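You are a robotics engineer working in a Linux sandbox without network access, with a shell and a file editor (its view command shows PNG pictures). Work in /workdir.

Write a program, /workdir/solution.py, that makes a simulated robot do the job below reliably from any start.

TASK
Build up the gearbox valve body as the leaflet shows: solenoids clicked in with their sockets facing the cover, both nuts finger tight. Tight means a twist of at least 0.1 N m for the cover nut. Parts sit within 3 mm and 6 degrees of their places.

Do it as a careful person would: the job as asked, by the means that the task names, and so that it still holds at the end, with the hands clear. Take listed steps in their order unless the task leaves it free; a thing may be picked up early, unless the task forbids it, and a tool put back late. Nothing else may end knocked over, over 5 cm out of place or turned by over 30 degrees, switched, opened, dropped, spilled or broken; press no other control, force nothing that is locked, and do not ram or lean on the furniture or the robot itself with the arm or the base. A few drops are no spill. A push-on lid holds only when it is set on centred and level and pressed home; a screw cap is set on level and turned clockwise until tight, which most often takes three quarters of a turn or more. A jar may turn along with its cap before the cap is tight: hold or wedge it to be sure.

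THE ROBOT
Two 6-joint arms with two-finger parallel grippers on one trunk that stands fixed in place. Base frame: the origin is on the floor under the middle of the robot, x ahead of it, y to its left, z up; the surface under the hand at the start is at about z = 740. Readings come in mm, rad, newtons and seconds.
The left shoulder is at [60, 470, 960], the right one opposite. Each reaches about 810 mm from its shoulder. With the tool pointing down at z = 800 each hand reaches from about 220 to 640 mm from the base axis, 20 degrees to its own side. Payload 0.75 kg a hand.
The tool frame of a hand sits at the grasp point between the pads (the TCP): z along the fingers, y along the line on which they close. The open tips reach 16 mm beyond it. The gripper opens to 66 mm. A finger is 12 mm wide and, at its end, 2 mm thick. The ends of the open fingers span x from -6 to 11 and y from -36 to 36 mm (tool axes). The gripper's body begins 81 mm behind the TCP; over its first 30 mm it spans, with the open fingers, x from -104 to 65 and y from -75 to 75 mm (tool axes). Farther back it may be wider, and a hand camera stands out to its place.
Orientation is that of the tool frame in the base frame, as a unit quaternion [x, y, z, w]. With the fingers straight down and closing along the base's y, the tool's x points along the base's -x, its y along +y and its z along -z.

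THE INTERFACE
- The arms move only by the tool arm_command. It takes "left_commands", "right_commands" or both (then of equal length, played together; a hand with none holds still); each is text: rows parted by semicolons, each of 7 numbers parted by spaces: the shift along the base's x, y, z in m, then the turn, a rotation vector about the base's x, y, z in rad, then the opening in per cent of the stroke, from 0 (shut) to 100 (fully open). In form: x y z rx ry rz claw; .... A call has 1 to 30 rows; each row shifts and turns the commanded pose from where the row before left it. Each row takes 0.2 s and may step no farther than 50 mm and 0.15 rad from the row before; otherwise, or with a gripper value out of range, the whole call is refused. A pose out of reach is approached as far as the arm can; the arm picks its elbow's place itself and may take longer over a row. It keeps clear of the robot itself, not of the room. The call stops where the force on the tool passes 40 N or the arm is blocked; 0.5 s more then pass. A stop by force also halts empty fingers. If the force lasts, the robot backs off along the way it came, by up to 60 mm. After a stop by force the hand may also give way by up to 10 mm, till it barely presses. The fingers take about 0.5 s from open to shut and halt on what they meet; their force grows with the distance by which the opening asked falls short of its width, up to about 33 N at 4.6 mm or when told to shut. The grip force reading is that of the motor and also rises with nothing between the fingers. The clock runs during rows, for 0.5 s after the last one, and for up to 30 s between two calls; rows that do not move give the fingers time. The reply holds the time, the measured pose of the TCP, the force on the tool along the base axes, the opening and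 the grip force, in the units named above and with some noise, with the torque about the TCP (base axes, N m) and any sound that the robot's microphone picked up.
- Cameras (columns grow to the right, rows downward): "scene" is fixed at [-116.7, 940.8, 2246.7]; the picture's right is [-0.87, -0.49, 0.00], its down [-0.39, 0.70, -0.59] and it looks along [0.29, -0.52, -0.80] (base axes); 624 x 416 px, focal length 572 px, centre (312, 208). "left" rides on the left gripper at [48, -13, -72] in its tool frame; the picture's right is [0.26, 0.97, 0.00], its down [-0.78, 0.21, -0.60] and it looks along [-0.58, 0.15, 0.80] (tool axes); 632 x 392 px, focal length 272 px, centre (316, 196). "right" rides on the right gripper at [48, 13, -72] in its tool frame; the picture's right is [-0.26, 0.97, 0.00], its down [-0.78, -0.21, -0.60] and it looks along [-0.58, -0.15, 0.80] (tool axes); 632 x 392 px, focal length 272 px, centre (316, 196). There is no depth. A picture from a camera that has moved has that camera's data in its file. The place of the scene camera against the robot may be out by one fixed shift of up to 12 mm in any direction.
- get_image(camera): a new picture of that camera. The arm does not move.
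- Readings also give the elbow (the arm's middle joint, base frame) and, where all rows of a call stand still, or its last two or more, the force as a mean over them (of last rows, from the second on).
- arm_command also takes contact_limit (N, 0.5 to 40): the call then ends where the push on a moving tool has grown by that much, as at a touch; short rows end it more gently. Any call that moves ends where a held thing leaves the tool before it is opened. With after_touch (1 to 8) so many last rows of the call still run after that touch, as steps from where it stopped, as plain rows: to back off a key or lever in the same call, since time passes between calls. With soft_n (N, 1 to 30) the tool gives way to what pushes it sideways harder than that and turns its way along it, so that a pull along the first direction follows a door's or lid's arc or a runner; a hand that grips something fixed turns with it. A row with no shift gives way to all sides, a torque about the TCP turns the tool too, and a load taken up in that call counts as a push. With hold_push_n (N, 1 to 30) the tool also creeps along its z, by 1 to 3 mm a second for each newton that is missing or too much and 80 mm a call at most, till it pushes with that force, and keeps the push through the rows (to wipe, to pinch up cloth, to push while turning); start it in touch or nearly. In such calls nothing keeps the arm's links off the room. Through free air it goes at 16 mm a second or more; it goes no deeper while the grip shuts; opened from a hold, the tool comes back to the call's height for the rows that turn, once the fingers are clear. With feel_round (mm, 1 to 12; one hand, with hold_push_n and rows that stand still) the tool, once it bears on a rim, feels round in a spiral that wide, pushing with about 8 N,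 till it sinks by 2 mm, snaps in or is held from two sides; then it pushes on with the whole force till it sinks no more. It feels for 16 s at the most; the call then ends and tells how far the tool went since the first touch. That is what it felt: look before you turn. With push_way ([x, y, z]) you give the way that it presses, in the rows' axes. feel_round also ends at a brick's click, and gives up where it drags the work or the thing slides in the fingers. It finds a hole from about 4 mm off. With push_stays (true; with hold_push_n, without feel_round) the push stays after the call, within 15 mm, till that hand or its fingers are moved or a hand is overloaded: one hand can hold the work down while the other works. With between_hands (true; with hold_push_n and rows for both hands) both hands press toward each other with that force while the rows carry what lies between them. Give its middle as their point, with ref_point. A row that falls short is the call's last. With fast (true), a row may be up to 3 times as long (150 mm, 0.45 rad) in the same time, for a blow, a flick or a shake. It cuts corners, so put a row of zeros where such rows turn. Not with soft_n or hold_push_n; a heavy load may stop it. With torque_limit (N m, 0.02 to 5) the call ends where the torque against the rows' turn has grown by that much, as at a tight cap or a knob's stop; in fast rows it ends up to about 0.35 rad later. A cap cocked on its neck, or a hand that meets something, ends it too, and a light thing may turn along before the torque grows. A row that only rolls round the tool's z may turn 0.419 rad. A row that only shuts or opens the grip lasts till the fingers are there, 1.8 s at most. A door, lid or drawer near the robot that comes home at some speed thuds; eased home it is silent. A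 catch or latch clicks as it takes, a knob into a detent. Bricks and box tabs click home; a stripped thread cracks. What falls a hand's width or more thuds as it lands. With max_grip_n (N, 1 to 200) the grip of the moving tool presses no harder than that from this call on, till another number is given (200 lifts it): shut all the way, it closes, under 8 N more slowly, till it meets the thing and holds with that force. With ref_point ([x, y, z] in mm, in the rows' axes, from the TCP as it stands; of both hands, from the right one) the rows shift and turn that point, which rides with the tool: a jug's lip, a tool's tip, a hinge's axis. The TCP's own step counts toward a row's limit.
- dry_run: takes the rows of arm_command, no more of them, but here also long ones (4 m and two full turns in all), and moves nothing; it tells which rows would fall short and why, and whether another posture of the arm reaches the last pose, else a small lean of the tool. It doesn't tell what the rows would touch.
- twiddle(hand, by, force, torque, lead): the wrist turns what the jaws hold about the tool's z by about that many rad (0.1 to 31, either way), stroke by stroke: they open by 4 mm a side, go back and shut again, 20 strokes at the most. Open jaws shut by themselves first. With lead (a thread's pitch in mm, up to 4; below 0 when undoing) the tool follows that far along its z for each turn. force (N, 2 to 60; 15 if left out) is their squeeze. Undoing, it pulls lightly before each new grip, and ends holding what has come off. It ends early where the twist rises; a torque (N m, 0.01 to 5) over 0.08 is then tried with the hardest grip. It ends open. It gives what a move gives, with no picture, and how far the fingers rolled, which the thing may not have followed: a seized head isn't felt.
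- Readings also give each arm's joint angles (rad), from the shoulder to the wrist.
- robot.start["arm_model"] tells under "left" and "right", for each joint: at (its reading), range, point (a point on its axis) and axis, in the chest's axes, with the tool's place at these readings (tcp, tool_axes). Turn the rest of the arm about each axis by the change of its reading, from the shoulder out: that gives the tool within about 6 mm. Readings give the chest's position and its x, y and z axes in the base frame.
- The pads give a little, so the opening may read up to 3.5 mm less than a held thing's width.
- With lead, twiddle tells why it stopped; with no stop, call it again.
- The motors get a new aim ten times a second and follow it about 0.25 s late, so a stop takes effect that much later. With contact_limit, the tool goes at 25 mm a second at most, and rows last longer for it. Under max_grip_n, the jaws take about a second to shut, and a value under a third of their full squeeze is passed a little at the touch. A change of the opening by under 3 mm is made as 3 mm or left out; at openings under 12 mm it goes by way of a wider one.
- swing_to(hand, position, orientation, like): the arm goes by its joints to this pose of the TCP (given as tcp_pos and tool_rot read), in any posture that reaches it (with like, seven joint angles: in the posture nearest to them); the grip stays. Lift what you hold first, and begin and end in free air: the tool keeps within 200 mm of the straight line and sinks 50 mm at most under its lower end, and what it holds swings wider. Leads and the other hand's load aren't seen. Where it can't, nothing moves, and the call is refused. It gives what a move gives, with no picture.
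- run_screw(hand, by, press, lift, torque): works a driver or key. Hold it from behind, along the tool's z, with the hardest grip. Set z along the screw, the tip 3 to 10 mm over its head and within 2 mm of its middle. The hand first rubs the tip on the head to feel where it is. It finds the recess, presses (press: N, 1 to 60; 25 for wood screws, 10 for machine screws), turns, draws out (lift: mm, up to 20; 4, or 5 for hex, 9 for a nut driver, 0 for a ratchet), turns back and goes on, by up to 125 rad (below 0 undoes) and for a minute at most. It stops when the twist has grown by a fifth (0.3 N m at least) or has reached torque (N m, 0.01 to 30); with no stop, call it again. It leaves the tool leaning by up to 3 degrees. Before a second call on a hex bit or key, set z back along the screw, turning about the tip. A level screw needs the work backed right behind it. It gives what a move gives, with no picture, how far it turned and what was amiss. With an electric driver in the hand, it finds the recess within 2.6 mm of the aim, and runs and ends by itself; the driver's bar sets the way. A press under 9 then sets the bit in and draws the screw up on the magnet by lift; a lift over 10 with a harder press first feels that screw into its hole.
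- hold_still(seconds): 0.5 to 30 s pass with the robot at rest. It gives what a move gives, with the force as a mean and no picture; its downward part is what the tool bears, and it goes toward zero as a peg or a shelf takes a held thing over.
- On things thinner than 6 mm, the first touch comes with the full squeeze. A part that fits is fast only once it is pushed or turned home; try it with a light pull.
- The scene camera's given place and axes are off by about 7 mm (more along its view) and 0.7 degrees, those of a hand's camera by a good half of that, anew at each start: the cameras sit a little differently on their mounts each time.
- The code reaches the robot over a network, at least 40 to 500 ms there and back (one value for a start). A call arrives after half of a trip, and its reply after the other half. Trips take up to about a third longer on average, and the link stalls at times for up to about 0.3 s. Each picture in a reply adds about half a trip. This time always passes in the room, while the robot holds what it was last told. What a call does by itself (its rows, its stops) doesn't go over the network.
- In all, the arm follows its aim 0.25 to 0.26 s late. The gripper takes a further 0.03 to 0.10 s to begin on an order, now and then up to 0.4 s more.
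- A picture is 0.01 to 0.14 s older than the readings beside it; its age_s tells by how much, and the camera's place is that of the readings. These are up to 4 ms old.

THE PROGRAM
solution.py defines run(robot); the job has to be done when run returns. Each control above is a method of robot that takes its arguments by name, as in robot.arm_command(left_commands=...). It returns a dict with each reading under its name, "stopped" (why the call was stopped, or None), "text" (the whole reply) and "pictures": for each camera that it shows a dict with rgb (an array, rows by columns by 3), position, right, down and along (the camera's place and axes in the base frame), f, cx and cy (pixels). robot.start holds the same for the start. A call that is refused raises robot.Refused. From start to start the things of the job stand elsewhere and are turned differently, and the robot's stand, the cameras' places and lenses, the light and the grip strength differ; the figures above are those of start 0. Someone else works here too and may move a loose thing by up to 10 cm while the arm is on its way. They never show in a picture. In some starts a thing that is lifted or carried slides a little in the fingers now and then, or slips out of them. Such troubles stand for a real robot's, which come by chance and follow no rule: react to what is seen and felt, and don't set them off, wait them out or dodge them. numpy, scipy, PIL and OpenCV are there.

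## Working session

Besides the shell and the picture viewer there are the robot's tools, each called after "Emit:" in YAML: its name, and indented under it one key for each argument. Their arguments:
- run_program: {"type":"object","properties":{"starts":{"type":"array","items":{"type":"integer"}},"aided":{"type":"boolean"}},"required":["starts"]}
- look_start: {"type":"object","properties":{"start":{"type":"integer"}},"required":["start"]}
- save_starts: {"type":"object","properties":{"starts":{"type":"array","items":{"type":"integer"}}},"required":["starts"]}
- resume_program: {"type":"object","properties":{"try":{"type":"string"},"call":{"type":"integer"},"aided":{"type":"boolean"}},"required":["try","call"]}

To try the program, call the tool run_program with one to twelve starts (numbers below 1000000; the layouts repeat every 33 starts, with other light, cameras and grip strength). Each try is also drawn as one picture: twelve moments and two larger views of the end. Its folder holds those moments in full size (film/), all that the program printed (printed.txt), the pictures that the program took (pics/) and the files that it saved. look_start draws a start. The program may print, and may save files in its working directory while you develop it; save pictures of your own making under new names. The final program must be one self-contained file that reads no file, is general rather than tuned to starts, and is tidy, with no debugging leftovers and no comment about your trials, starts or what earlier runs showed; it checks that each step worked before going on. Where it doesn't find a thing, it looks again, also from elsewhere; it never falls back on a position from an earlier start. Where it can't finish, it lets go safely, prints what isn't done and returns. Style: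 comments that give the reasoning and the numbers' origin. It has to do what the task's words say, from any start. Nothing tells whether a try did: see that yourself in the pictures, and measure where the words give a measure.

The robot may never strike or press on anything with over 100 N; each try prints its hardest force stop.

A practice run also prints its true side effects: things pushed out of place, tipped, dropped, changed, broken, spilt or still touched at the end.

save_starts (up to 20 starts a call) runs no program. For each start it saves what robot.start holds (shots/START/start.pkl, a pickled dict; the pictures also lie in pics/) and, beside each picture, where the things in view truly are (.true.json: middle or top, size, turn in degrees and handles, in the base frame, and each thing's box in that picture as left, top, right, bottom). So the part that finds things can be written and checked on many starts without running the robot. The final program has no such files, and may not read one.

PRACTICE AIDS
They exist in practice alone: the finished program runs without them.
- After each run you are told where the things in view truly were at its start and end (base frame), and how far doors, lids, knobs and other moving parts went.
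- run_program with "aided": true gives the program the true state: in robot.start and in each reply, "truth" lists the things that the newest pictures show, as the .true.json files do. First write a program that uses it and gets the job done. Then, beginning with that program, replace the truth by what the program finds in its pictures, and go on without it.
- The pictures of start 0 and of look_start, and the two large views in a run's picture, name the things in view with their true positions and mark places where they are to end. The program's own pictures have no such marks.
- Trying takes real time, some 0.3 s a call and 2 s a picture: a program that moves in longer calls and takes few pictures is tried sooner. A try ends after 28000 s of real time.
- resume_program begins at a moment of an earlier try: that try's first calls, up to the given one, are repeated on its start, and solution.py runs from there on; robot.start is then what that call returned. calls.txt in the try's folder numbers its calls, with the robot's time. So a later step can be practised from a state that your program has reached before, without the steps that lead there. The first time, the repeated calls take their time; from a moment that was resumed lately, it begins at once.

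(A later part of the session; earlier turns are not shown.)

```bash
cd /workdir; ls; ls src; wc -l src/*; cat src/a_geom.py src/c_arm.py
```

```text
pics
runs
shots
solution.py
src
start0
tmp
a_geom.py
b_vision.py
c_arm.py
d_parts.py
e_plan.py
f_job.py
x1.py
x2.py
x3.py
x4.py
x5.py
x6.py
x7.py
xc.py
xr.py
z_dev.py
   86 src/a_geom.py
  189 src/b_vision.py
  244 src/c_arm.py
  287 src/d_parts.py
  139 src/e_plan.py
  350 src/f_job.py
   41 src/x1.py
   44 src/x2.py
   58 src/x3.py
   53 src/x4.py
   20 src/x5.py
   12 src/x6.py
    6 src/x7.py
   54 src/xc.py
    5 src/xr.py
   35 src/z_dev.py
 1623 total
import collections
import functools
import itertools

import cv2
import numpy as np
from scipy.optimize import least_squares
from scipy.spatial.transform import Rotation

DEG = np.pi / 180
TABLE = -52.0  # the body's top lies 52 mm over the bench


class Trouble(Exception):
    """A step could not be done."""


# ---------------------------------------------------------------- poses (4 x 4 matrices)

def at(x=0.0, y=0.0, z=0.0):
    return np.array([[1, 0, 0, x], [0, 1, 0, y], [0, 0, 1, z], [0, 0, 0, 1.0]])


def rx(a):
    c, s = np.cos(a), np.sin(a)
    return np.array([[1, 0, 0, 0], [0, c, -s, 0], [0, s, c, 0], [0, 0, 0, 1.0]])


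def ry(a):
    c, s = np.cos(a), np.sin(a)
    return np.array([[c, 0, s, 0], [0, 1, 0, 0], [-s, 0, c, 0], [0, 0, 0, 1.0]])


def rz(a):
    c, s = np.cos(a), np.sin(a)
    return np.array([[c, -s, 0, 0], [s, c, 0, 0], [0, 0, 1, 0], [0, 0, 0, 1.0]])


def pose(R, p):
    T = np.eye(4)
    T[:3, :3], T[:3, 3] = R, p
    return T


def inv(T):
    return pose(T[:3, :3].T, -T[:3, :3].T @ T[:3, 3])


def apply(T, points):
    return np.asarray(points, float) @ T[:3, :3].T + T[:3, 3]


def nudge(T, d):
    """T shifted by d[:3] and turned about its own origin by the rotation vector d[3:]."""
    return pose(cv2.Rodrigues(np.array(d[3:], float))[0] @ T[:3, :3], T[:3, 3] + d[:3])


def gap(A, B):
    """The d for which nudge(A, d) is B."""
    return np.r_[B[:3, 3] - A[:3, 3], Rotation.from_matrix(B[:3, :3] @ A[:3, :3].T).as_rotvec()]


def heading(T):
    return np.arctan2(T[1, 0], T[0, 0])


def unit(v):
    return v / (np.linalg.norm(v, axis=-1, keepdims=True) + 1e-12)


def pointing(azimuth, tilt=0.0, lean=0.0):
    """Fingers down, tipped by tilt towards the azimuth (about the closing line), then by lean to its left."""
    return rz(azimuth) @ ry(np.pi - tilt) @ rx(-lean)


# ---------------------------------------------------------------- the valve body
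# Measured by bundle adjustment on hand camera pictures. Rows are x, y; the radii are those of the chamfers' rims.

SOLENOID_HOLES = [(49.9, 105.0 - 42 * i) for i in range(6)]
BORES = [(-34.2, 75.1 - 40 * i) for i in range(3)]
SCREEN_HOLES = [(0.8, -80.0), (0.8, -115.0)]
PIPE_HOLES = [(-49.2, -76.0), (-49.2, -120.0)]
STUDS, STUD_TOP = [(-34.2, 113.1), (-34.2, -42.9)], 36.5
HOLES = np.array([(*c, r) for cs, r in ((SOLENOID_HOLES, 8.95), (BORES, 16.05), (SCREEN_HOLES, 8.05), (PIPE_HOLES, 6.12))
                  for c in cs])
BODY_X, BODY_Y = (-69.3, 74.8), 135.15


# ---------------------------------------------------------------- one arm

# Link lengths and joint ranges, from robot.start["arm_model"]. The upper arm is cranked by CRANK.
UPPER_ARM, CRANK, FOREARM, HAND = 305.85, 0.19595, 300.0, 199.7
LONGEST_REACH = 598.0  # of the wrist; straighter than this, the elbow no longer follows well
# The wrist stays bent by 0.3 rad at least, as its two rolls line up at zero.
JOINT_LOW, JOINT_HIGH = np.array([[-2.9, -1.7, 0.1, -2.0, 0.3, -2.9], [2.9, 1.17, 2.9, 2.0, 2.1, 2.9]])
STIFFNESS = np.array([300.0, 280.0, 380.0, 60.0, 65.0, 60.0])  # N m / rad, roughly: torque over lag while pressing
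STROKE = 66.0
# Unknowns of the calibration and how large they may be: six joint offsets, the camera's shift and turn on its
# mount, and the shift and turn of the robot's frame against the body.
SPREAD = np.array([0.002, 0.01, 0.01, 0.08, 0.08, 0.08] + [8] * 3 + [0.007] * 3 + [300, 300, 6, 0.3])


def lead(q, way):
    """How far each joint's aim must lie ahead of where it is to stop, moving up (way 1) or down (way -1).

    Friction grows with the load, so the sag and the friction of shoulder and elbow both go by the links' levers.
    The factors are fitted to slow sweeps of each joint in free air.
    """
    a, b, c = np.sin([q[1] + CRANK, q[1] + q[2], q[1] + q[2] + q[4]])
    up = np.array([2.1, -7.4 * a - 1.7 * b, 1.1 * b - 4.4 * c, 3.0, 3.5 - 1.8 * c, 2.0])
    down = np.array([-2.1, -24.9 * a - 19.7 * b - 2.5 * c, -15.1 * b - 5.0 * c, -3.0, -3.5 - 1.8 * c, -2.0])
    return np.where(way > 0, up, down) / 1000


def eased(length, pace):
    """Fractions of a way, one for each row, that start and end gently and step about pace at the most."""
    count = max(1, int(np.ceil(1.4 * length / pace)))
    u = np.arange(1, count + 1) / count
    return 0.75 * (1 - np.cos(np.pi * u)) / 2 + 0.25 * u


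class Arm:
    """An arm with its hand camera. Poses are the true ones in the body's frame; q are joint readings.

    The readings are off by a constant angle in each joint, so these are worked out from pictures of the body.
    """

    def __init__(self, robot, name):
        self.robot, self.name, self.side = robot, name, (-1 if name == "left" else 1)
        self.shoulder = np.array([60.0, -470.0 * self.side, 960.0])
        self.mount = rz(15 * DEG * self.side) @ at(51, 0, -72.3) @ ry(-36.7 * DEG) @ rz(np.pi / 2)
        self.errors, self.sights, self.fingers, self.tint = np.zeros(16), [], None, np.ones(3)
        self.way, self.trim, self.opening, self.parked = np.ones(6), np.zeros(6), STROKE, False
        self.part = self.hold = None  # what the hand holds, and its pose in the tool frame
        self.read(robot.start)
        self.aim = self.q.copy()

    # -- kinematics

    def links(self, q):
        """The frames after each joint, in the robot's frame."""
        s, frames, T = self.side, [], at(*self.shoulder)
        for step in (rz(s * q[0]), ry(q[1] + CRANK), at(z=UPPER_ARM) @ ry(q[2] - CRANK), at(z=FOREARM) @ rz(s * q[3]),
                     ry(q[4]), rz(s * q[5]) @ at(z=HAND)):
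            T = T @ step
            frames.append(T)
        return frames

    def chain(self, q):
        return self.links(q)[-1]

    def unchain(self, T, longest=np.inf):
        """The joint angles for a pose in the robot's frame, and the distance from shoulder to wrist that it needs."""
        w = T[:3, 3] - HAND * T[:3, 2] - self.shoulder
        waist, reach = np.arctan2(w[1], w[0]), np.linalg.norm(w)
        bend = np.arccos(np.clip((min(reach, longest) ** 2 - UPPER_ARM ** 2 - FOREARM ** 2) / (2 * UPPER_ARM * FOREARM), -1, 1))
        lift = np.arctan2(np.hypot(w[0], w[1]), w[2]) - np.arctan2(FOREARM * np.sin(bend), UPPER_ARM + FOREARM * np.cos(bend))
        M = (rz(waist) @ ry(lift + bend))[:3, :3].T @ T[:3, :3]
        return np.array([self.side * waist, lift - CRANK, bend + CRANK, self.side * np.arctan2(M[1, 2], M[0, 2]),
                         np.arccos(np.clip(M[2, 2], -1, 1)), self.side * np.arctan2(M[2, 1], -M[2, 0])]), reach

    def base(self, errors=None):
        """The robot's frame in that of the body, which stands about 490 mm ahead with its top at 792 mm."""
        e = self.errors if errors is None else errors
        return at(*e[12:15]) @ rz(e[15]) @ at(-490, -30, -792)

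    def tool(self, q=None, errors=None):
        e = self.errors if errors is None else errors
        return self.base(e) @ self.chain((self.q if q is None else q) + e[:6])

    def camera(self, errors=None):
        """The camera's pose in the tool frame."""
        return nudge(self.mount, (self.errors if errors is None else errors)[6:12])

    def joints(self, T):
        q, reach = self.unchain(inv(self.base()) @ T, LONGEST_REACH)
        return q - self.errors[:6], reach

    def reaches(self, T):
        q, reach = self.joints(T)
        return reach < LONGEST_REACH and (q > JOINT_LOW).all() and (q < JOINT_HIGH).all()

    def outward(self, point):
        """The azimuth from the shoulder to a point."""
        d = np.asarray(point)[:2] - apply(self.base(), self.shoulder)[:2]
        return np.arctan2(d[1], d[0])

    def jacobian(self, point):
        """Shift of a point that rides on the tool, and the tool's turn, for each joint's turn."""
        frames = [self.base() @ T for T in self.links(self.q + self.errors[:6])]
        axes = [T[:3, k] * (self.side if k == 2 else 1) for T, k in zip(frames, (2, 1, 1, 2, 1, 2))]
        return np.array([np.r_[np.cross(a, point - T[:3, 3]), a] for a, T in zip(axes, frames)]).T

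    # -- moving

    def read(self, reply):
        self.reply = reply
        self.q = self.unchain(pose(Rotation.from_quat(reply[self.name + "_tool_rot"]).as_matrix(), reply[self.name + "_tcp_pos"]))[0]
        self.width = reply[self.name + "_opening"]

    def swing(self, T):
        """Goes to T in free air. Unlike rows, this also tells exactly what the commanded pose is."""
        q = self.joints(T)[0]
        self.way = np.sign(q - self.q)
        self.aim = q + lead(q, self.way)
        A = self.chain(self.aim)
        self.read(self.robot.swing_to(hand=self.name, position=A[:3, 3].tolist(),
                                      orientation=Rotation.from_matrix(A[:3, :3]).as_quat().tolist()))

    def rows(self, a, b):
        """Rows from one joint aim to another, within the limits of 50 mm and 0.15 rad a row."""
        d = gap(self.chain(a), self.chain(b))
        if np.linalg.norm(d[:3]) < 48 and np.linalg.norm(d[3:]) < 0.145 and abs(b - a).max() < 0.5:
            return [d / [1000, 1000, 1000, 1, 1, 1]]
        return self.rows(a, (a + b) / 2) + self.rows((a + b) / 2, b)

    def send(self, aims, **options):
        """Plays joint aims as rows. Returns False where the robot stopped them or fell short."""
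        claw = np.clip(100 * self.opening / STROKE, 0, 100)
        rows = [row for a, b in zip([self.aim] + aims, aims) for row in self.rows(a, b)]
        for first in range(0, len(rows), 30):
            text = ";".join(" ".join(f"{v:.6f}" for v in (*row, claw)) for row in rows[first:first + 30])
            self.read(self.robot.arm_command(**{self.name + "_commands": text}, **options))
            if self.reply["stopped"] or "out of reach" in self.reply["text"]:
                self.aim = self.q.copy()  # after a stop the commanded pose is the measured one
                return False
        self.aim = aims[-1]
        return True

    def follow(self, path, extra=0.0, **options):
        """Moves through joint readings, each aim set ahead by the friction and sag to be expected."""
        aims, last = [], self.q
        for q in path:
            moving = abs(q - last) > 0.0015
            self.way, last = np.where(moving, np.sign(q - last), self.way), np.where(moving, q, last)
            aims.append(q + lead(q, self.way) + self.trim + extra)
        return self.send(aims, **options)

    def line(self, start, end, pace):
        d = gap(start, end)
        return [self.joints(nudge(start, u * d))[0] for u in eased(max(np.linalg.norm(d[:3]), 250 * np.linalg.norm(d[3:])), pace)]

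    def arc(self, start, end, pace):
        """A way that is straight in the joints, and so stays within reach."""
        a, b = self.joints(start)[0], self.joints(end)[0]
        length = max(np.linalg.norm(gap(start, end)[:3]), 250 * abs(b - a).max())
        return [a + u * (b - a) for u in eased(length, pace)]

    def move(self, T, pace=25.0, **options):
        return self.follow(self.line(self.tool(), T, pace), **options)

    def settle(self, T, point=(0, 0, 0), tolerance=0.5, height=1.5):
        """Corrects until the point (tool frame) is within tolerance sideways and within height of where T puts it."""
        for _ in range(7):
            now = self.tool()
            miss = np.r_[apply(T, point) - apply(now, point), gap(now, T)[3:]]
            if np.hypot(*miss[:2]) < tolerance and abs(miss[2]) < height and np.linalg.norm(miss[3:]) < 0.02:
                return True
            # Damped, since the aims scatter by some mrad in a way that hardly moves the tool.
            J = self.jacobian(apply(now, point)) * np.array([1, 1, 0.5, 60, 60, 60])[:, None]
            step = np.linalg.solve(J.T @ J + 50.0 ** 2 * np.eye(6), J.T @ (miss * [1, 1, 0.5, 60, 60, 60]))
            self.way = np.where(abs(step) > [0.0005, 0.002, 0.001, 0.001, 0.001, 0.002], np.sign(step), self.way)
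            self.trim = np.clip(self.trim + 0.6 * step, -0.03, 0.03)
            q = self.joints(T)[0]
            self.send([q + lead(q, self.way) + self.trim])
        return False

    def grip(self, opening, force=200):
        """Sets the opening in mm and returns the width that the fingers stop at."""
        self.opening = opening
        self.send([self.aim], max_grip_n=force)
        return self.width

    def press(self, T, point, force):
        """Aims for T and beyond it by as much as the joints give under this downward force at the point."""
        q = self.joints(T)[0]
        give = self.jacobian(np.array(point, float))[:3].T @ [0, 0, -force] / 1000 / STIFFNESS
        return self.send([q + lead(q, self.way) + self.trim + give] * 2)

    def relax(self):
        """Takes the push off, so that the hand stays put when it lets go."""
        self.send([self.q + (lead(self.q, np.ones(6)) + lead(self.q, -np.ones(6))) / 2 + self.trim])

    # -- looking

    def look(self):
        picture = self.robot.get_image(camera=self.name)["pictures"][self.name]
        return View(picture["rgb"] / self.tint, picture["f"], (picture["cx"], picture["cy"]), self.tool() @ self.camera(), self.tool(), self.width)

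    def facing(self, point, attitude, distance, row=110.0):
        """The tool pose with this attitude that shows the point in that picture row, which the fingers leave free."""
        ray = unit(np.array([0, (row - 196) / 272, 1]))
        return at(*(np.array(point) - apply(attitude @ self.camera(), distance * ray))) @ attitude

    def learn(self, view, fit):
        """Takes a sight of the body into the calibration and moves the view to where it then stands."""
        # The readings are good to about 0.25 mm and 1.2 mrad at the tool.
        lever = np.eye(6)
        lever[:3, 3:] = np.cross(np.eye(3), fit.T[:3, 3] - self.tool()[:3, 3]).T
        cov = 0.3 * fit.cov + lever @ np.diag([0.25 ** 2] * 3 + [0.0012 ** 2] * 3) @ lever.T
        self.sights.append((self.q.copy(), inv(view.T) @ fit.T, np.linalg.cholesky(np.linalg.inv(cov)).T))
        self.calibrate()
        view.tool, view.T = self.tool(), self.tool() @ self.camera()

    def calibrate(self):
        def misses(x):
            e = x * SPREAD
            camera = self.camera(e)
            out = [x] + [weight @ gap(np.eye(4), self.tool(q, e) @ camera @ seen) for q, seen, weight in self.sights[-30:]]
            if self.fingers:
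                out.append(self.fingers[1] @ gap(np.eye(4), camera @ self.fingers[0]))
            return np.concatenate(out)

        self.errors = least_squares(misses, self.errors / SPREAD, loss="soft_l1", f_scale=2.0, x_scale="jac", max_nfev=12).x * SPREAD

    def learn_fingers(self, views):
        """Finds the camera's place against the open fingers, which alone stay dark in all of the views."""
        view = views[-1]
        view = View(view.rgb, view.f, view.centre + 0.5, self.mount, np.eye(4), STROKE)
        fit = fit_fingers(view, np.median([v.rgb.max(2) for v in views], 0).astype(np.float32))
        if fit.share > 0.6:
            self.fingers = (inv(self.mount) @ fit.T, np.linalg.cholesky(np.linalg.inv(0.3 * fit.cov)).T)
            self.calibrate()

    def learn_tint(self, views):
        """The body's top is neutral grey, which tells the camera's colour cast."""
        places = np.array(list(itertools.product(range(-15, 35, 5), range(-60, 120, 5), [0])), float)
        colours = np.vstack([sample(view.rgb, view.project(places)[None])[0] for view in views])
        colours = colours[colours.sum(1) > np.nanmedian(colours.sum(1))]
        self.tint = np.median(colours / colours.mean(1, keepdims=True), 0)
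```

```bash
cd /workdir; cat src/f_job.py src/x7.py src/z_dev.py
```

```text
# ---------------------------------------------------------------- the job

class Astray(Trouble):
    """A part is not where it was thought to be, so the bench has to be searched again."""


def slack(T, hand, point, shift, turn):
    """The covariance of a part at T that may shift and turn by so much along the hand's axes, about a point."""
    A = np.kron(np.eye(2), hand[:3, :3])
    A[:3, 3:] = np.cross(hand[:3, :3].T, T[:3, 3] - apply(hand, point)).T
    return A @ spread(*shift, *turn) @ A.T


class Job:
    def __init__(self, robot):
        self.robot, self.bench = robot, Bench()
        self.arms = [Arm(robot, "left"), Arm(robot, "right")]

    # -- getting about

    def resting(self, arm):
        return at(-170, -30 - 400 * arm.side, 210) @ pointing(0)

    def park(self, arm):
        if not arm.parked:
            self.travel(arm, self.resting(arm))
            arm.parked = True

    def travel(self, arm, T):
        """Straight up until the hand and its load are over everything, across, and straight down to T."""
        for other in self.arms:
            if other is not arm:
                self.park(other)
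        arm.parked = False
        points = np.vstack([HAND_POINTS, finger_points(arm.width)])
        if arm.part:
            corners = [(x, y * (half + radius), bottom) for x in (-15, 15) for y in (-1, 1) for _, _, _, half, radius, bottom, _ in arm.part.kind.solids]
            points = np.vstack([points, apply(arm.hold, corners)])

        def lacking(A):
            return max(0.0, CLEAR - apply(A, points)[:, 2].min())

        start = arm.tool()
        ends = [at(z=lacking(A)) @ A for A in (start, T)]
        sag = at(z=max(lacking(arm.tool(q)) for q in arm.arc(*ends, 30)))
        up, over = (sag @ A for A in ends)
        self.guard(arm, arm.follow(arm.line(start, up, 22) + arm.arc(up, over, 32) + arm.line(over, T, 18)))

    def guard(self, arm, went):
        """Checks a move that should have met nothing."""
        if arm.part and arm.width < arm.part.kind.width / 2:
            self.lose(arm)
        if not went:
            arm.swing(at(z=30) @ arm.tool())
            if arm.part and arm.width < arm.part.kind.width / 2:
                self.lose(arm)
            raise Trouble("the hand was stopped on its way")

    def lose(self, arm):
        part, arm.part = arm.part, None
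        self.bench.loose.remove(part)
        arm.opening = STROKE
        arm.swing(at(z=20) @ arm.tool())
        raise Astray(f"the {part.kind.name} slipped out of the fingers")

    # -- looking round

    def calibrate(self, arm):
        """Looks at the body with each wrist joint at several angles, which tells how far the readings are off."""
        s = -arm.side
        arm.swing(arm.facing((0, 30 * s, 0), pointing(arm.outward((0, 0))), 300, 130))
        arm.parked, views = False, []
        for y, roll, tilt, lean, distance in ((30, 0, 0, 0, 300), (40, 60, 0, 0, 210), (50, 0, 0, 22, 200), (60, 0, -20, 0, 220),
                                              (40, -60, 0, 0, 210), (50, 0, 0, -22, 200), (0, 0, 25, 0, 190), (70, 20, 0, 0, 160)):
            if views:
                azimuth = arm.outward((0, y * s))
                attitude = pointing(azimuth, tilt * DEG, lean * DEG) @ rz(roll * DEG * s)
                poses = [arm.facing((-back * np.cos(azimuth), y * s - back * np.sin(azimuth), 0), attitude, distance) for back in range(0, 200, 20)]
                arm.follow(arm.arc(arm.tool(), next(filter(arm.reaches, poses), poses[-1]), 40))
            views.append(arm.look())
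            fit = fit_body(views[-1], np.eye(4), spread(20, 20, 20, 0.1, 0.1, 0.1), (16, 12, 8, 5, 3, 2))
            if fit.share < 0.6 or not arm.sights:
                fit = search_body(views[-1])
            if fit.hits > 100:
                arm.learn(views[-1], fit)
            if len(views) == 5 and arm.sights:
                arm.learn_fingers(views)
        note(arm.name, len(arm.sights), arm.errors * ([1e3] * 6 + [1] * 3 + [1e3] * 3 + [1] * 3 + [1e3]))
        if len(arm.sights) < 4:
            raise Trouble("the valve body was not seen")
        arm.learn_tint(views)

    def view(self, arm, point, tilt, distance):
        """A picture with the point in the part of it that the open fingers leave free, or None if out of reach."""
        arm.opening = STROKE
        for more in range(0, 41, 5):
            T = arm.facing(point, pointing(0, tilt + more * DEG) @ rz(-15 * DEG * arm.side), distance, 75)
            if arm.reaches(T):
                self.travel(arm, T)
                return arm.look()
        return None

    def survey(self, arm):
        """Finds the loose parts on one arm's side of the body, row by row until all are there."""
        bench = self.bench
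        bench.loose = [part for part in bench.loose if part.kind.side != arm.name or part.stops]
        stock = collections.Counter((seat.kind, seat.paint) for seat in LEAFLET if seat.kind.side == arm.name)
        stock -= collections.Counter((part.kind, part.paint) for part in bench.loose + bench.fitted)
        known, seen = list(bench.loose), []
        middle = 300 if arm.name == "left" else -235
        for y, tilt in ((middle, 18), (middle + 110, 10), (middle - 110, 10), (middle, 30), (middle + 220, 18), (middle - 220, 18)):
            for x in range(285, 740, 90):
                view = self.view(arm, apply(arm.base(), (x, y, 755)), tilt * DEG, 290)
                for kind, paint in stock if view else ():
                    for fit in kind.find(view, paint, kind.stored, kind.floor, view.T[:2, 3] + [130, 0], 300):
                        self.record(seen, kind, paint, fit, view)
            bench.loose, missing = list(known), stock.copy()
            for part in sorted(seen, key=lambda part: -part.score):
                key = part.kind, part.paint
                if part.score > 0.3 and missing[key] and bench.clearance(apply(part.T, [(0, 0, -10)]), trays=False)[0] > 3:
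                    missing[key] -= 1
                    bench.loose.append(part)
            note('survey', arm.name, y, [(p.kind.name[:3], p.paint[:3], round(float(p.score), 2), p in bench.loose) for p in seen if p.score > .2], dict(+missing))
            if not +missing:
                break
        bench.trays += [post(*part.T[:2, 3], 34, TABLE, part.floor) for part in bench.loose if part not in known and part.floor > TABLE]

    @staticmethod
    def record(seen, kind, paint, fit, view):
        """Adds a sighting. Lookalikes, as on the leaflet, are at another height and so shift from view to view."""
        if fit.quality < 0.42:
            return
        part = next((part for part in seen if (part.kind, part.paint) == (kind, paint) and np.linalg.norm(gap(part.T, fit.T)[:2]) < 9), None)
        if part is None:
            part = Part(kind, paint, fit.T, kind.floor)
            part.best, part.view = 0, None
            seen.append(part)
        if part.view is not view:
            part.score += fit.quality - 0.3
        merit = fit.quality ** 3 / np.linalg.norm(view.T[:3, 3] - fit.T[:3, 3])
        if merit > part.best:
            part.best, part.T = merit, fit.T
        part.view = view

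    def check_body(self, arm, view):
        """Refines the calibration for the arm's present posture, if enough of the body shows."""
        fit = fit_body(view, np.eye(4), spread(1.5, 1.5, 1.5, 0.006, 0.006, 0.006), (5, 3, 2), lambda places: self.bench.hides(view, places))
        note('    body', fit.hits, fit.share, gap(np.eye(4), fit.T) * [1, 1, 1, 57, 57, 57])
        if fit.hits > 50 and fit.share > 0.6:
            arm.learn(view, fit)

    # -- handling

    def pick(self, carry):
        arm, part, kind = carry.arm, carry.part, carry.part.kind
        hand = carry.first @ inv(carry.hold)
        arm.opening = kind.width + 2 * kind.room
        self.travel(arm, at(z=kind.depth + 22) @ part.T @ hand)
        view = arm.look()
        fit = kind.track(view, part.T, spread(3, 3, 1.5, 0.004, 0.004, 0.12 if kind is NUT else 0.05), part.floor)
        sure = kind.sureness(view, part.paint, fit)
        note('  pick', view.id, fit.hits, fit.share, sure, gap(part.T, fit.T) * [1, 1, 1, 57, 57, 57])
        if sure < 0.5 or fit.hits < 20:
            self.bench.loose.remove(part)
            raise Astray(f"the {kind.name} is no longer where it was")
        part.T = at(*fit.T[:3, 3]) @ rz(heading(fit.T if kind.period else part.T))
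        T, tips = part.T @ hand, (kind.pad, 0, 12)
        self.guard(arm, arm.move(at(z=kind.depth + 4) @ T, 10))
        arm.settle(at(z=kind.depth + 4) @ T, tips, 1.0, 2.0)
        self.guard(arm, arm.move(T, 6))
        arm.settle(T, tips, 0.8, 0.8)
        note('    at', gap(T, arm.tool()) * [1, 1, 1, 57, 57, 57])
        width = arm.grip(0)
        note('    width', width, gap(T, arm.tool()) * [1, 1, 1, 57, 57, 57])
        # The pads give by up to 3.5 mm; a leaning grip or one over a nut's corners is wider.
        if not kind.width - 4 < width < kind.width * 1.17 + 0.5:
            arm.grip(kind.width + 2 * kind.room)
            arm.move(at(z=40) @ arm.tool(), 10)
            self.bench.loose.remove(part)
            raise Astray(f"the fingers closed at {width:.0f} mm on the {kind.name}")
        # The pads centre the part and square it up, except for a solenoid's turn about its own axis.
        off, axis = gap(carry.hold, inv(arm.tool()) @ part.T @ carry.first), carry.hold[:3, 2]
        turn = [0, off[4], 0] + axis * (axis @ off[3:]) * (kind is SOLENOID)
        arm.part, arm.hold = part, nudge(carry.hold, np.r_[off[0], 0, off[2], turn])
        self.guard(arm, arm.move(at(z=part.floor + kind.height - part.T[2, 3] + 10) @ arm.tool(), 6))

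    def check_hold(self, arm, view):
        """Looks whether the part has slid in the fingers."""
        kind, T, pads = arm.part.kind, view.tool @ arm.hold, (arm.part.kind.pad, 0, 11)
        still = kind.track(view, T, slack(T, view.tool, pads, (0.5, 0.4, 0.5), (0.004, 0.006, 0.01)))
        slid = kind.track(view, T, slack(T, view.tool, pads, (3, 0.4, 4), (0.004, 0.08, 0.03)))
        note('    hold', view.id, still.hits, still.share, gap(arm.hold, inv(view.tool) @ still.T) * [1, 1, 1, 57, 57, 57], slid.hits, slid.share, gap(arm.hold, inv(view.tool) @ slid.T) * [1, 1, 1, 57, 57, 57])
        LOG.append(('hold', view.id, kind.name, T, still.T, slid.T))
        if slid.share > max(0.55, still.share + 0.15):
            arm.hold = inv(view.tool) @ slid.T
        elif still.share > 0.55:
            arm.hold = inv(view.tool) @ still.T

    def let_go(self, arm, seat):
        part, arm.part = arm.part, None
        part.T, part.floor = seat.T, seat.floor
        arm.relax()
        arm.grip(min(STROKE, arm.width + 8))
        self.guard(arm, arm.move(at(z=part.kind.depth + 20) @ arm.tool(), 8))

    def set_down(self, carry):
        """Stands the part on the bench."""
        arm, seat = carry.arm, carry.seat
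        self.travel(arm, at(z=10) @ seat.T @ carry.last @ inv(arm.hold))
        if not carry.grip[2]:
            self.check_hold(arm, arm.look())
        T = seat.T @ carry.last @ inv(arm.hold)
        arm.settle(at(z=8) @ T, tolerance=1.5)
        arm.follow(arm.line(at(z=8) @ T, at(z=-3) @ T, 3))
        note('    set down', gap(T, arm.tool()) * [1, 1, 1, 57, 57, 57])
        self.let_go(arm, seat)
        carry.part.T = seat.T @ carry.last

    def enter(self, carry):
        """Brings the part's foot into the mouth of its seat and returns the hand's pose for the seated part."""
        arm, seat, kind = carry.arm, carry.seat, carry.part.kind
        touch = at(z=seat.mouth + kind.height - seat.T[2, 3])
        self.travel(arm, at(z=7) @ touch @ seat.T @ carry.last @ inv(arm.hold))
        # If the foot does not go in where it is seen to belong, it is tried on two rings round that place.
        for trial, (radius, angle) in enumerate([(0, 0), (0, 0)] + [(r, a) for r in (1.8, 3.6) for a in np.arange(6) * np.pi / 3 + r]):
            if trial in (0, 1, 8):
                view = arm.look()
                self.check_body(arm, view)
                self.check_hold(arm, view)
            T = at(radius * np.cos(angle), radius * np.sin(angle)) @ seat.T @ carry.last @ inv(arm.hold)
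            over, foot = at(z=4) @ touch @ T, apply(arm.hold, (0, 0, -kind.height))
            self.guard(arm, arm.move(over, 6))
            arm.settle(over, foot, 0.6, 1.5)
            note('    over', np.r_[apply(arm.tool(), foot) - apply(over, foot), 57 * gap(over, arm.tool())[3:]], arm.joints(over)[1])
            inside = at(z=-2 if kind is NUT else -8) @ touch @ T
            arm.follow(arm.line(over, inside, 2.5))
            note('    inside', gap(inside, arm.tool()) * [1, 1, 1, 57, 57, 57], force(arm))
            if gap(inside, arm.tool())[2] < 4:
                return T, inside
            self.guard(arm, arm.move(at(z=7) @ touch @ T, 5))
        raise Trouble(f"the {kind.name} does not go in")

    def insert(self, carry, home):
        """Slides the part in and, if it is to stay, pushes it home. Returns whether it was heard to snap in."""
        arm, seat, kind = carry.arm, carry.seat, carry.part.kind
        T, inside = self.enter(carry)
        T = at(z=max(0, kind.depth + 1 - seat.T[2, 3])) @ T  # the fingertips stay off the body
        arm.follow(arm.line(inside, T, 5))
        snapped = "snap" in arm.reply["text"]
        note('    down', gap(T, arm.tool()) * [1, 1, 1, 57, 57, 57], force(arm))
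        for push in np.linspace(0, kind.push, int(kind.push / 7) + 2)[1:] if home else [4]:
            if snapped:
                break
            went = arm.press(T, seat.T[:3, 3], push)
            snapped = "snap" in arm.reply["text"]
            note('    press', push, gap(T, arm.tool()) * [1, 1, 1, 57, 57, 57], force(arm), arm.width)
            if not went:
                break
        self.let_go(arm, seat)
        return snapped

    def misfit(self, arm, part, seat):
        """How the part is off its seat (as for nudge), or None where it is not seen there."""
        view = arm.look()
        self.check_body(arm, view)
        fit = part.kind.track(view, seat.T, spread(0.6, 0.6, 4, 0.02, 0.02, 0.06 if part.kind is not NUT else 0.3), seat.floor)
        sure = part.kind.sureness(view, part.paint, fit)
        note('    misfit', view.id, fit.hits, fit.share, sure, gap(seat.T, fit.T) * [1, 1, 1, 57, 57, 57], np.sqrt(fit.cov[2, 2]))
        return gap(seat.T, fit.T) if sure > 0.45 else None

    def tamp(self, arm, part, seat, high, push):
        """Pushes the part down with the fingertips. Returns whether it was heard to snap in."""
        kind, options = part.kind, []
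        for tilt in TILTS:
            tips = (4.5 + min(4.9, tilt / DEG), 0, 16.3)
            options += [(tilt, seat.T @ pointing(azimuth, tilt) @ inv(at(*tips)))
                        for azimuth in (np.arange(-30, 31, 10) * DEG if kind is PIPE else np.arange(-90, 91, 15) * DEG)]
        cost = self.bench.strain(arm, [T for _, T in options], kind.span, part) + [(tilt / (20 * DEG)) ** 2 for tilt, _ in options]
        T = options[cost.argmin()][1]
        note('  tamp', high, push, cost.min(), options[cost.argmin()][0] / DEG)
        arm.opening = kind.span
        self.travel(arm, at(z=high + 6) @ T)
        arm.settle(at(z=high + 5) @ T, (4.5, 0, 16), 0.8, 2.0)
        arm.follow(arm.line(at(z=high + 5) @ T, T, 3))
        snapped = "snap" in arm.reply["text"]
        for step in np.linspace(0, push, int(push / 7) + 2)[1:]:
            went = snapped or arm.press(T, seat.T[:3, 3], step)
            snapped |= "snap" in arm.reply["text"]
            note('    press', step, gap(T, arm.tool()) * [1, 1, 1, 57, 57, 57], force(arm))
            if snapped or not went:
                break
        arm.relax()
        self.guard(arm, arm.move(at(z=15) @ arm.tool(), 8))
        arm.opening = kind.width + 2 * kind.room
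        self.guard(arm, arm.move(at(z=15) @ arm.tool(), 8))
        return snapped

    def screw(self, carry):
        arm, seat = carry.arm, carry.seat
        T, inside = self.enter(carry)
        arm.press(inside, seat.T[:3, 3], 3)
        for _ in range(3):
            arm.read(self.robot.twiddle(hand=arm.name, by=31, force=15, torque=0.2, lead=1.25))
            note('    twiddle', gap(T, arm.tool()) * [1, 1, 1, 57, 57, 57], force(arm), arm.width)
            if "twist" in arm.reply["text"]:
                break
        arm.part, carry.part.T = None, seat.T
        arm.opening = 25
        arm.swing(at(z=35) @ arm.tool())

    def fit(self, seat):
        """Takes a part of the right sort to the seat, by way of stopovers where needed."""
        bench = self.bench
        for _ in range(8):
            parts = [part for part in bench.loose if (part.kind, part.paint) == (seat.kind, seat.paint)]
            try:
                if not parts:
                    raise Astray(f"no {seat.paint} {seat.kind.name} was found")
                carry = plan(bench, self.arms, [part for part in parts if part.stops] or parts, seat)
                arm, part = carry.arm, carry.part
                note(seat.kind.name, seat.paint, arm.name, 'stop' if carry.seat is not seat else '', carry.seat.T[:2, 3], carry.grip / DEG, carry.cost, heading(carry.first) / DEG, heading(carry.last) / DEG, 'call', self.robot.n)
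                self.pick(carry)
                if carry.seat is not seat:
                    part.stops += 1
                    self.set_down(carry) if carry.seat.mouth == TABLE else self.insert(carry, False)
                    continue
                snapped = self.screw(carry) if seat.kind is NUT else self.insert(carry, True)
                bench.loose.remove(part)
                bench.fitted.append(part)
                off = self.misfit(arm, part, seat)
                if seat.kind is SOLENOID and not snapped or seat.kind not in (SOLENOID, NUT, SPRING):
                    self.tamp(arm, part, seat, max(off[2], 0) if off is not None else 8, 33 if seat.kind is SOLENOID else 25)
                    self.misfit(arm, part, seat)
                return
            except Astray as trouble:
                note('ASTRAY', trouble)
                self.survey(next(arm for arm in self.arms if arm.name == seat.kind.side))
        raise Trouble(f"the {seat.paint} {seat.kind.name} could not be brought to its place")

    def prepare(self):
        for arm in self.arms[::-1]:
            arm.swing(self.resting(arm))
            arm.parked = True
        for arm in self.arms:
            arm.errors[12:] = self.arms[0].errors[12:]
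            self.calibrate(arm)
            self.survey(arm)
            self.park(arm)
def run(robot):
    job = Job(robot)
    job.prepare()
    for seat in LEAFLET:
        job.fit(seat)
    for arm in job.arms: job.park(arm)


# ---- development harness
import pickle as _pickle, traceback as _tb, time as _time
np.set_printoptions(suppress=True, linewidth=220, precision=2)
LOG = []
_TXT = []
def note(*a):
    _TXT.append(' '.join(str(np.round(x, 2)) if isinstance(x, (float, np.ndarray, np.floating)) else str(x) for x in a))
def force(a): return np.array(a.reply[a.name + '_wrist_force'])
class _Rec:
    def __init__(s, robot): s._r = robot; s.start = robot.start; s.Refused = robot.Refused; s.n = 0; s.t = 0
    def __getattr__(s, k):
        f = getattr(s._r, k)
        def call(**kw):
            r = f(**kw); s.n += 1; s.t = r.get('t', s.t)
            x = [l for l in r['text'].split('\n') if not l.startswith(('t:', 'left_', 'right_', 'chest', 'left joints', 'right joints', 'taken', 'stops so far', 'truth'))]
            if x or r.get('stopped'): note('  #%d t=%.1f' % (s.n, s.t), k, r.get('stopped'), x)
            LOG.append(('call', s.n, k, kw, {a: b for a, b in r.items() if a not in ('pictures',)}))
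            return r
        return call
_look = Arm.look
def _look2(self):
    v = _look(self); v.id = self.robot.n
    LOG.append(('view', v.id, self.name, cv2.imencode('.png', np.clip(v.rgb + .5, 0, 255).astype(np.uint8))[1], v.T.copy(), v.f, self.tool(), self.width, self.q.copy(), self.errors.copy()))
    return v
Arm.look = _look2
_run = run
def run(robot):
    t0 = _time.process_time()
    try: _run(_Rec(robot))
    except BaseException: note(_tb.format_exc()); print(_tb.format_exc()[-600:])
    finally:
        note('cpu', _time.process_time() - t0)
        _pickle.dump(LOG, open('log.pkl', 'wb')); open('notes.txt', 'w').write('\n'.join(_TXT) + '\n')
```

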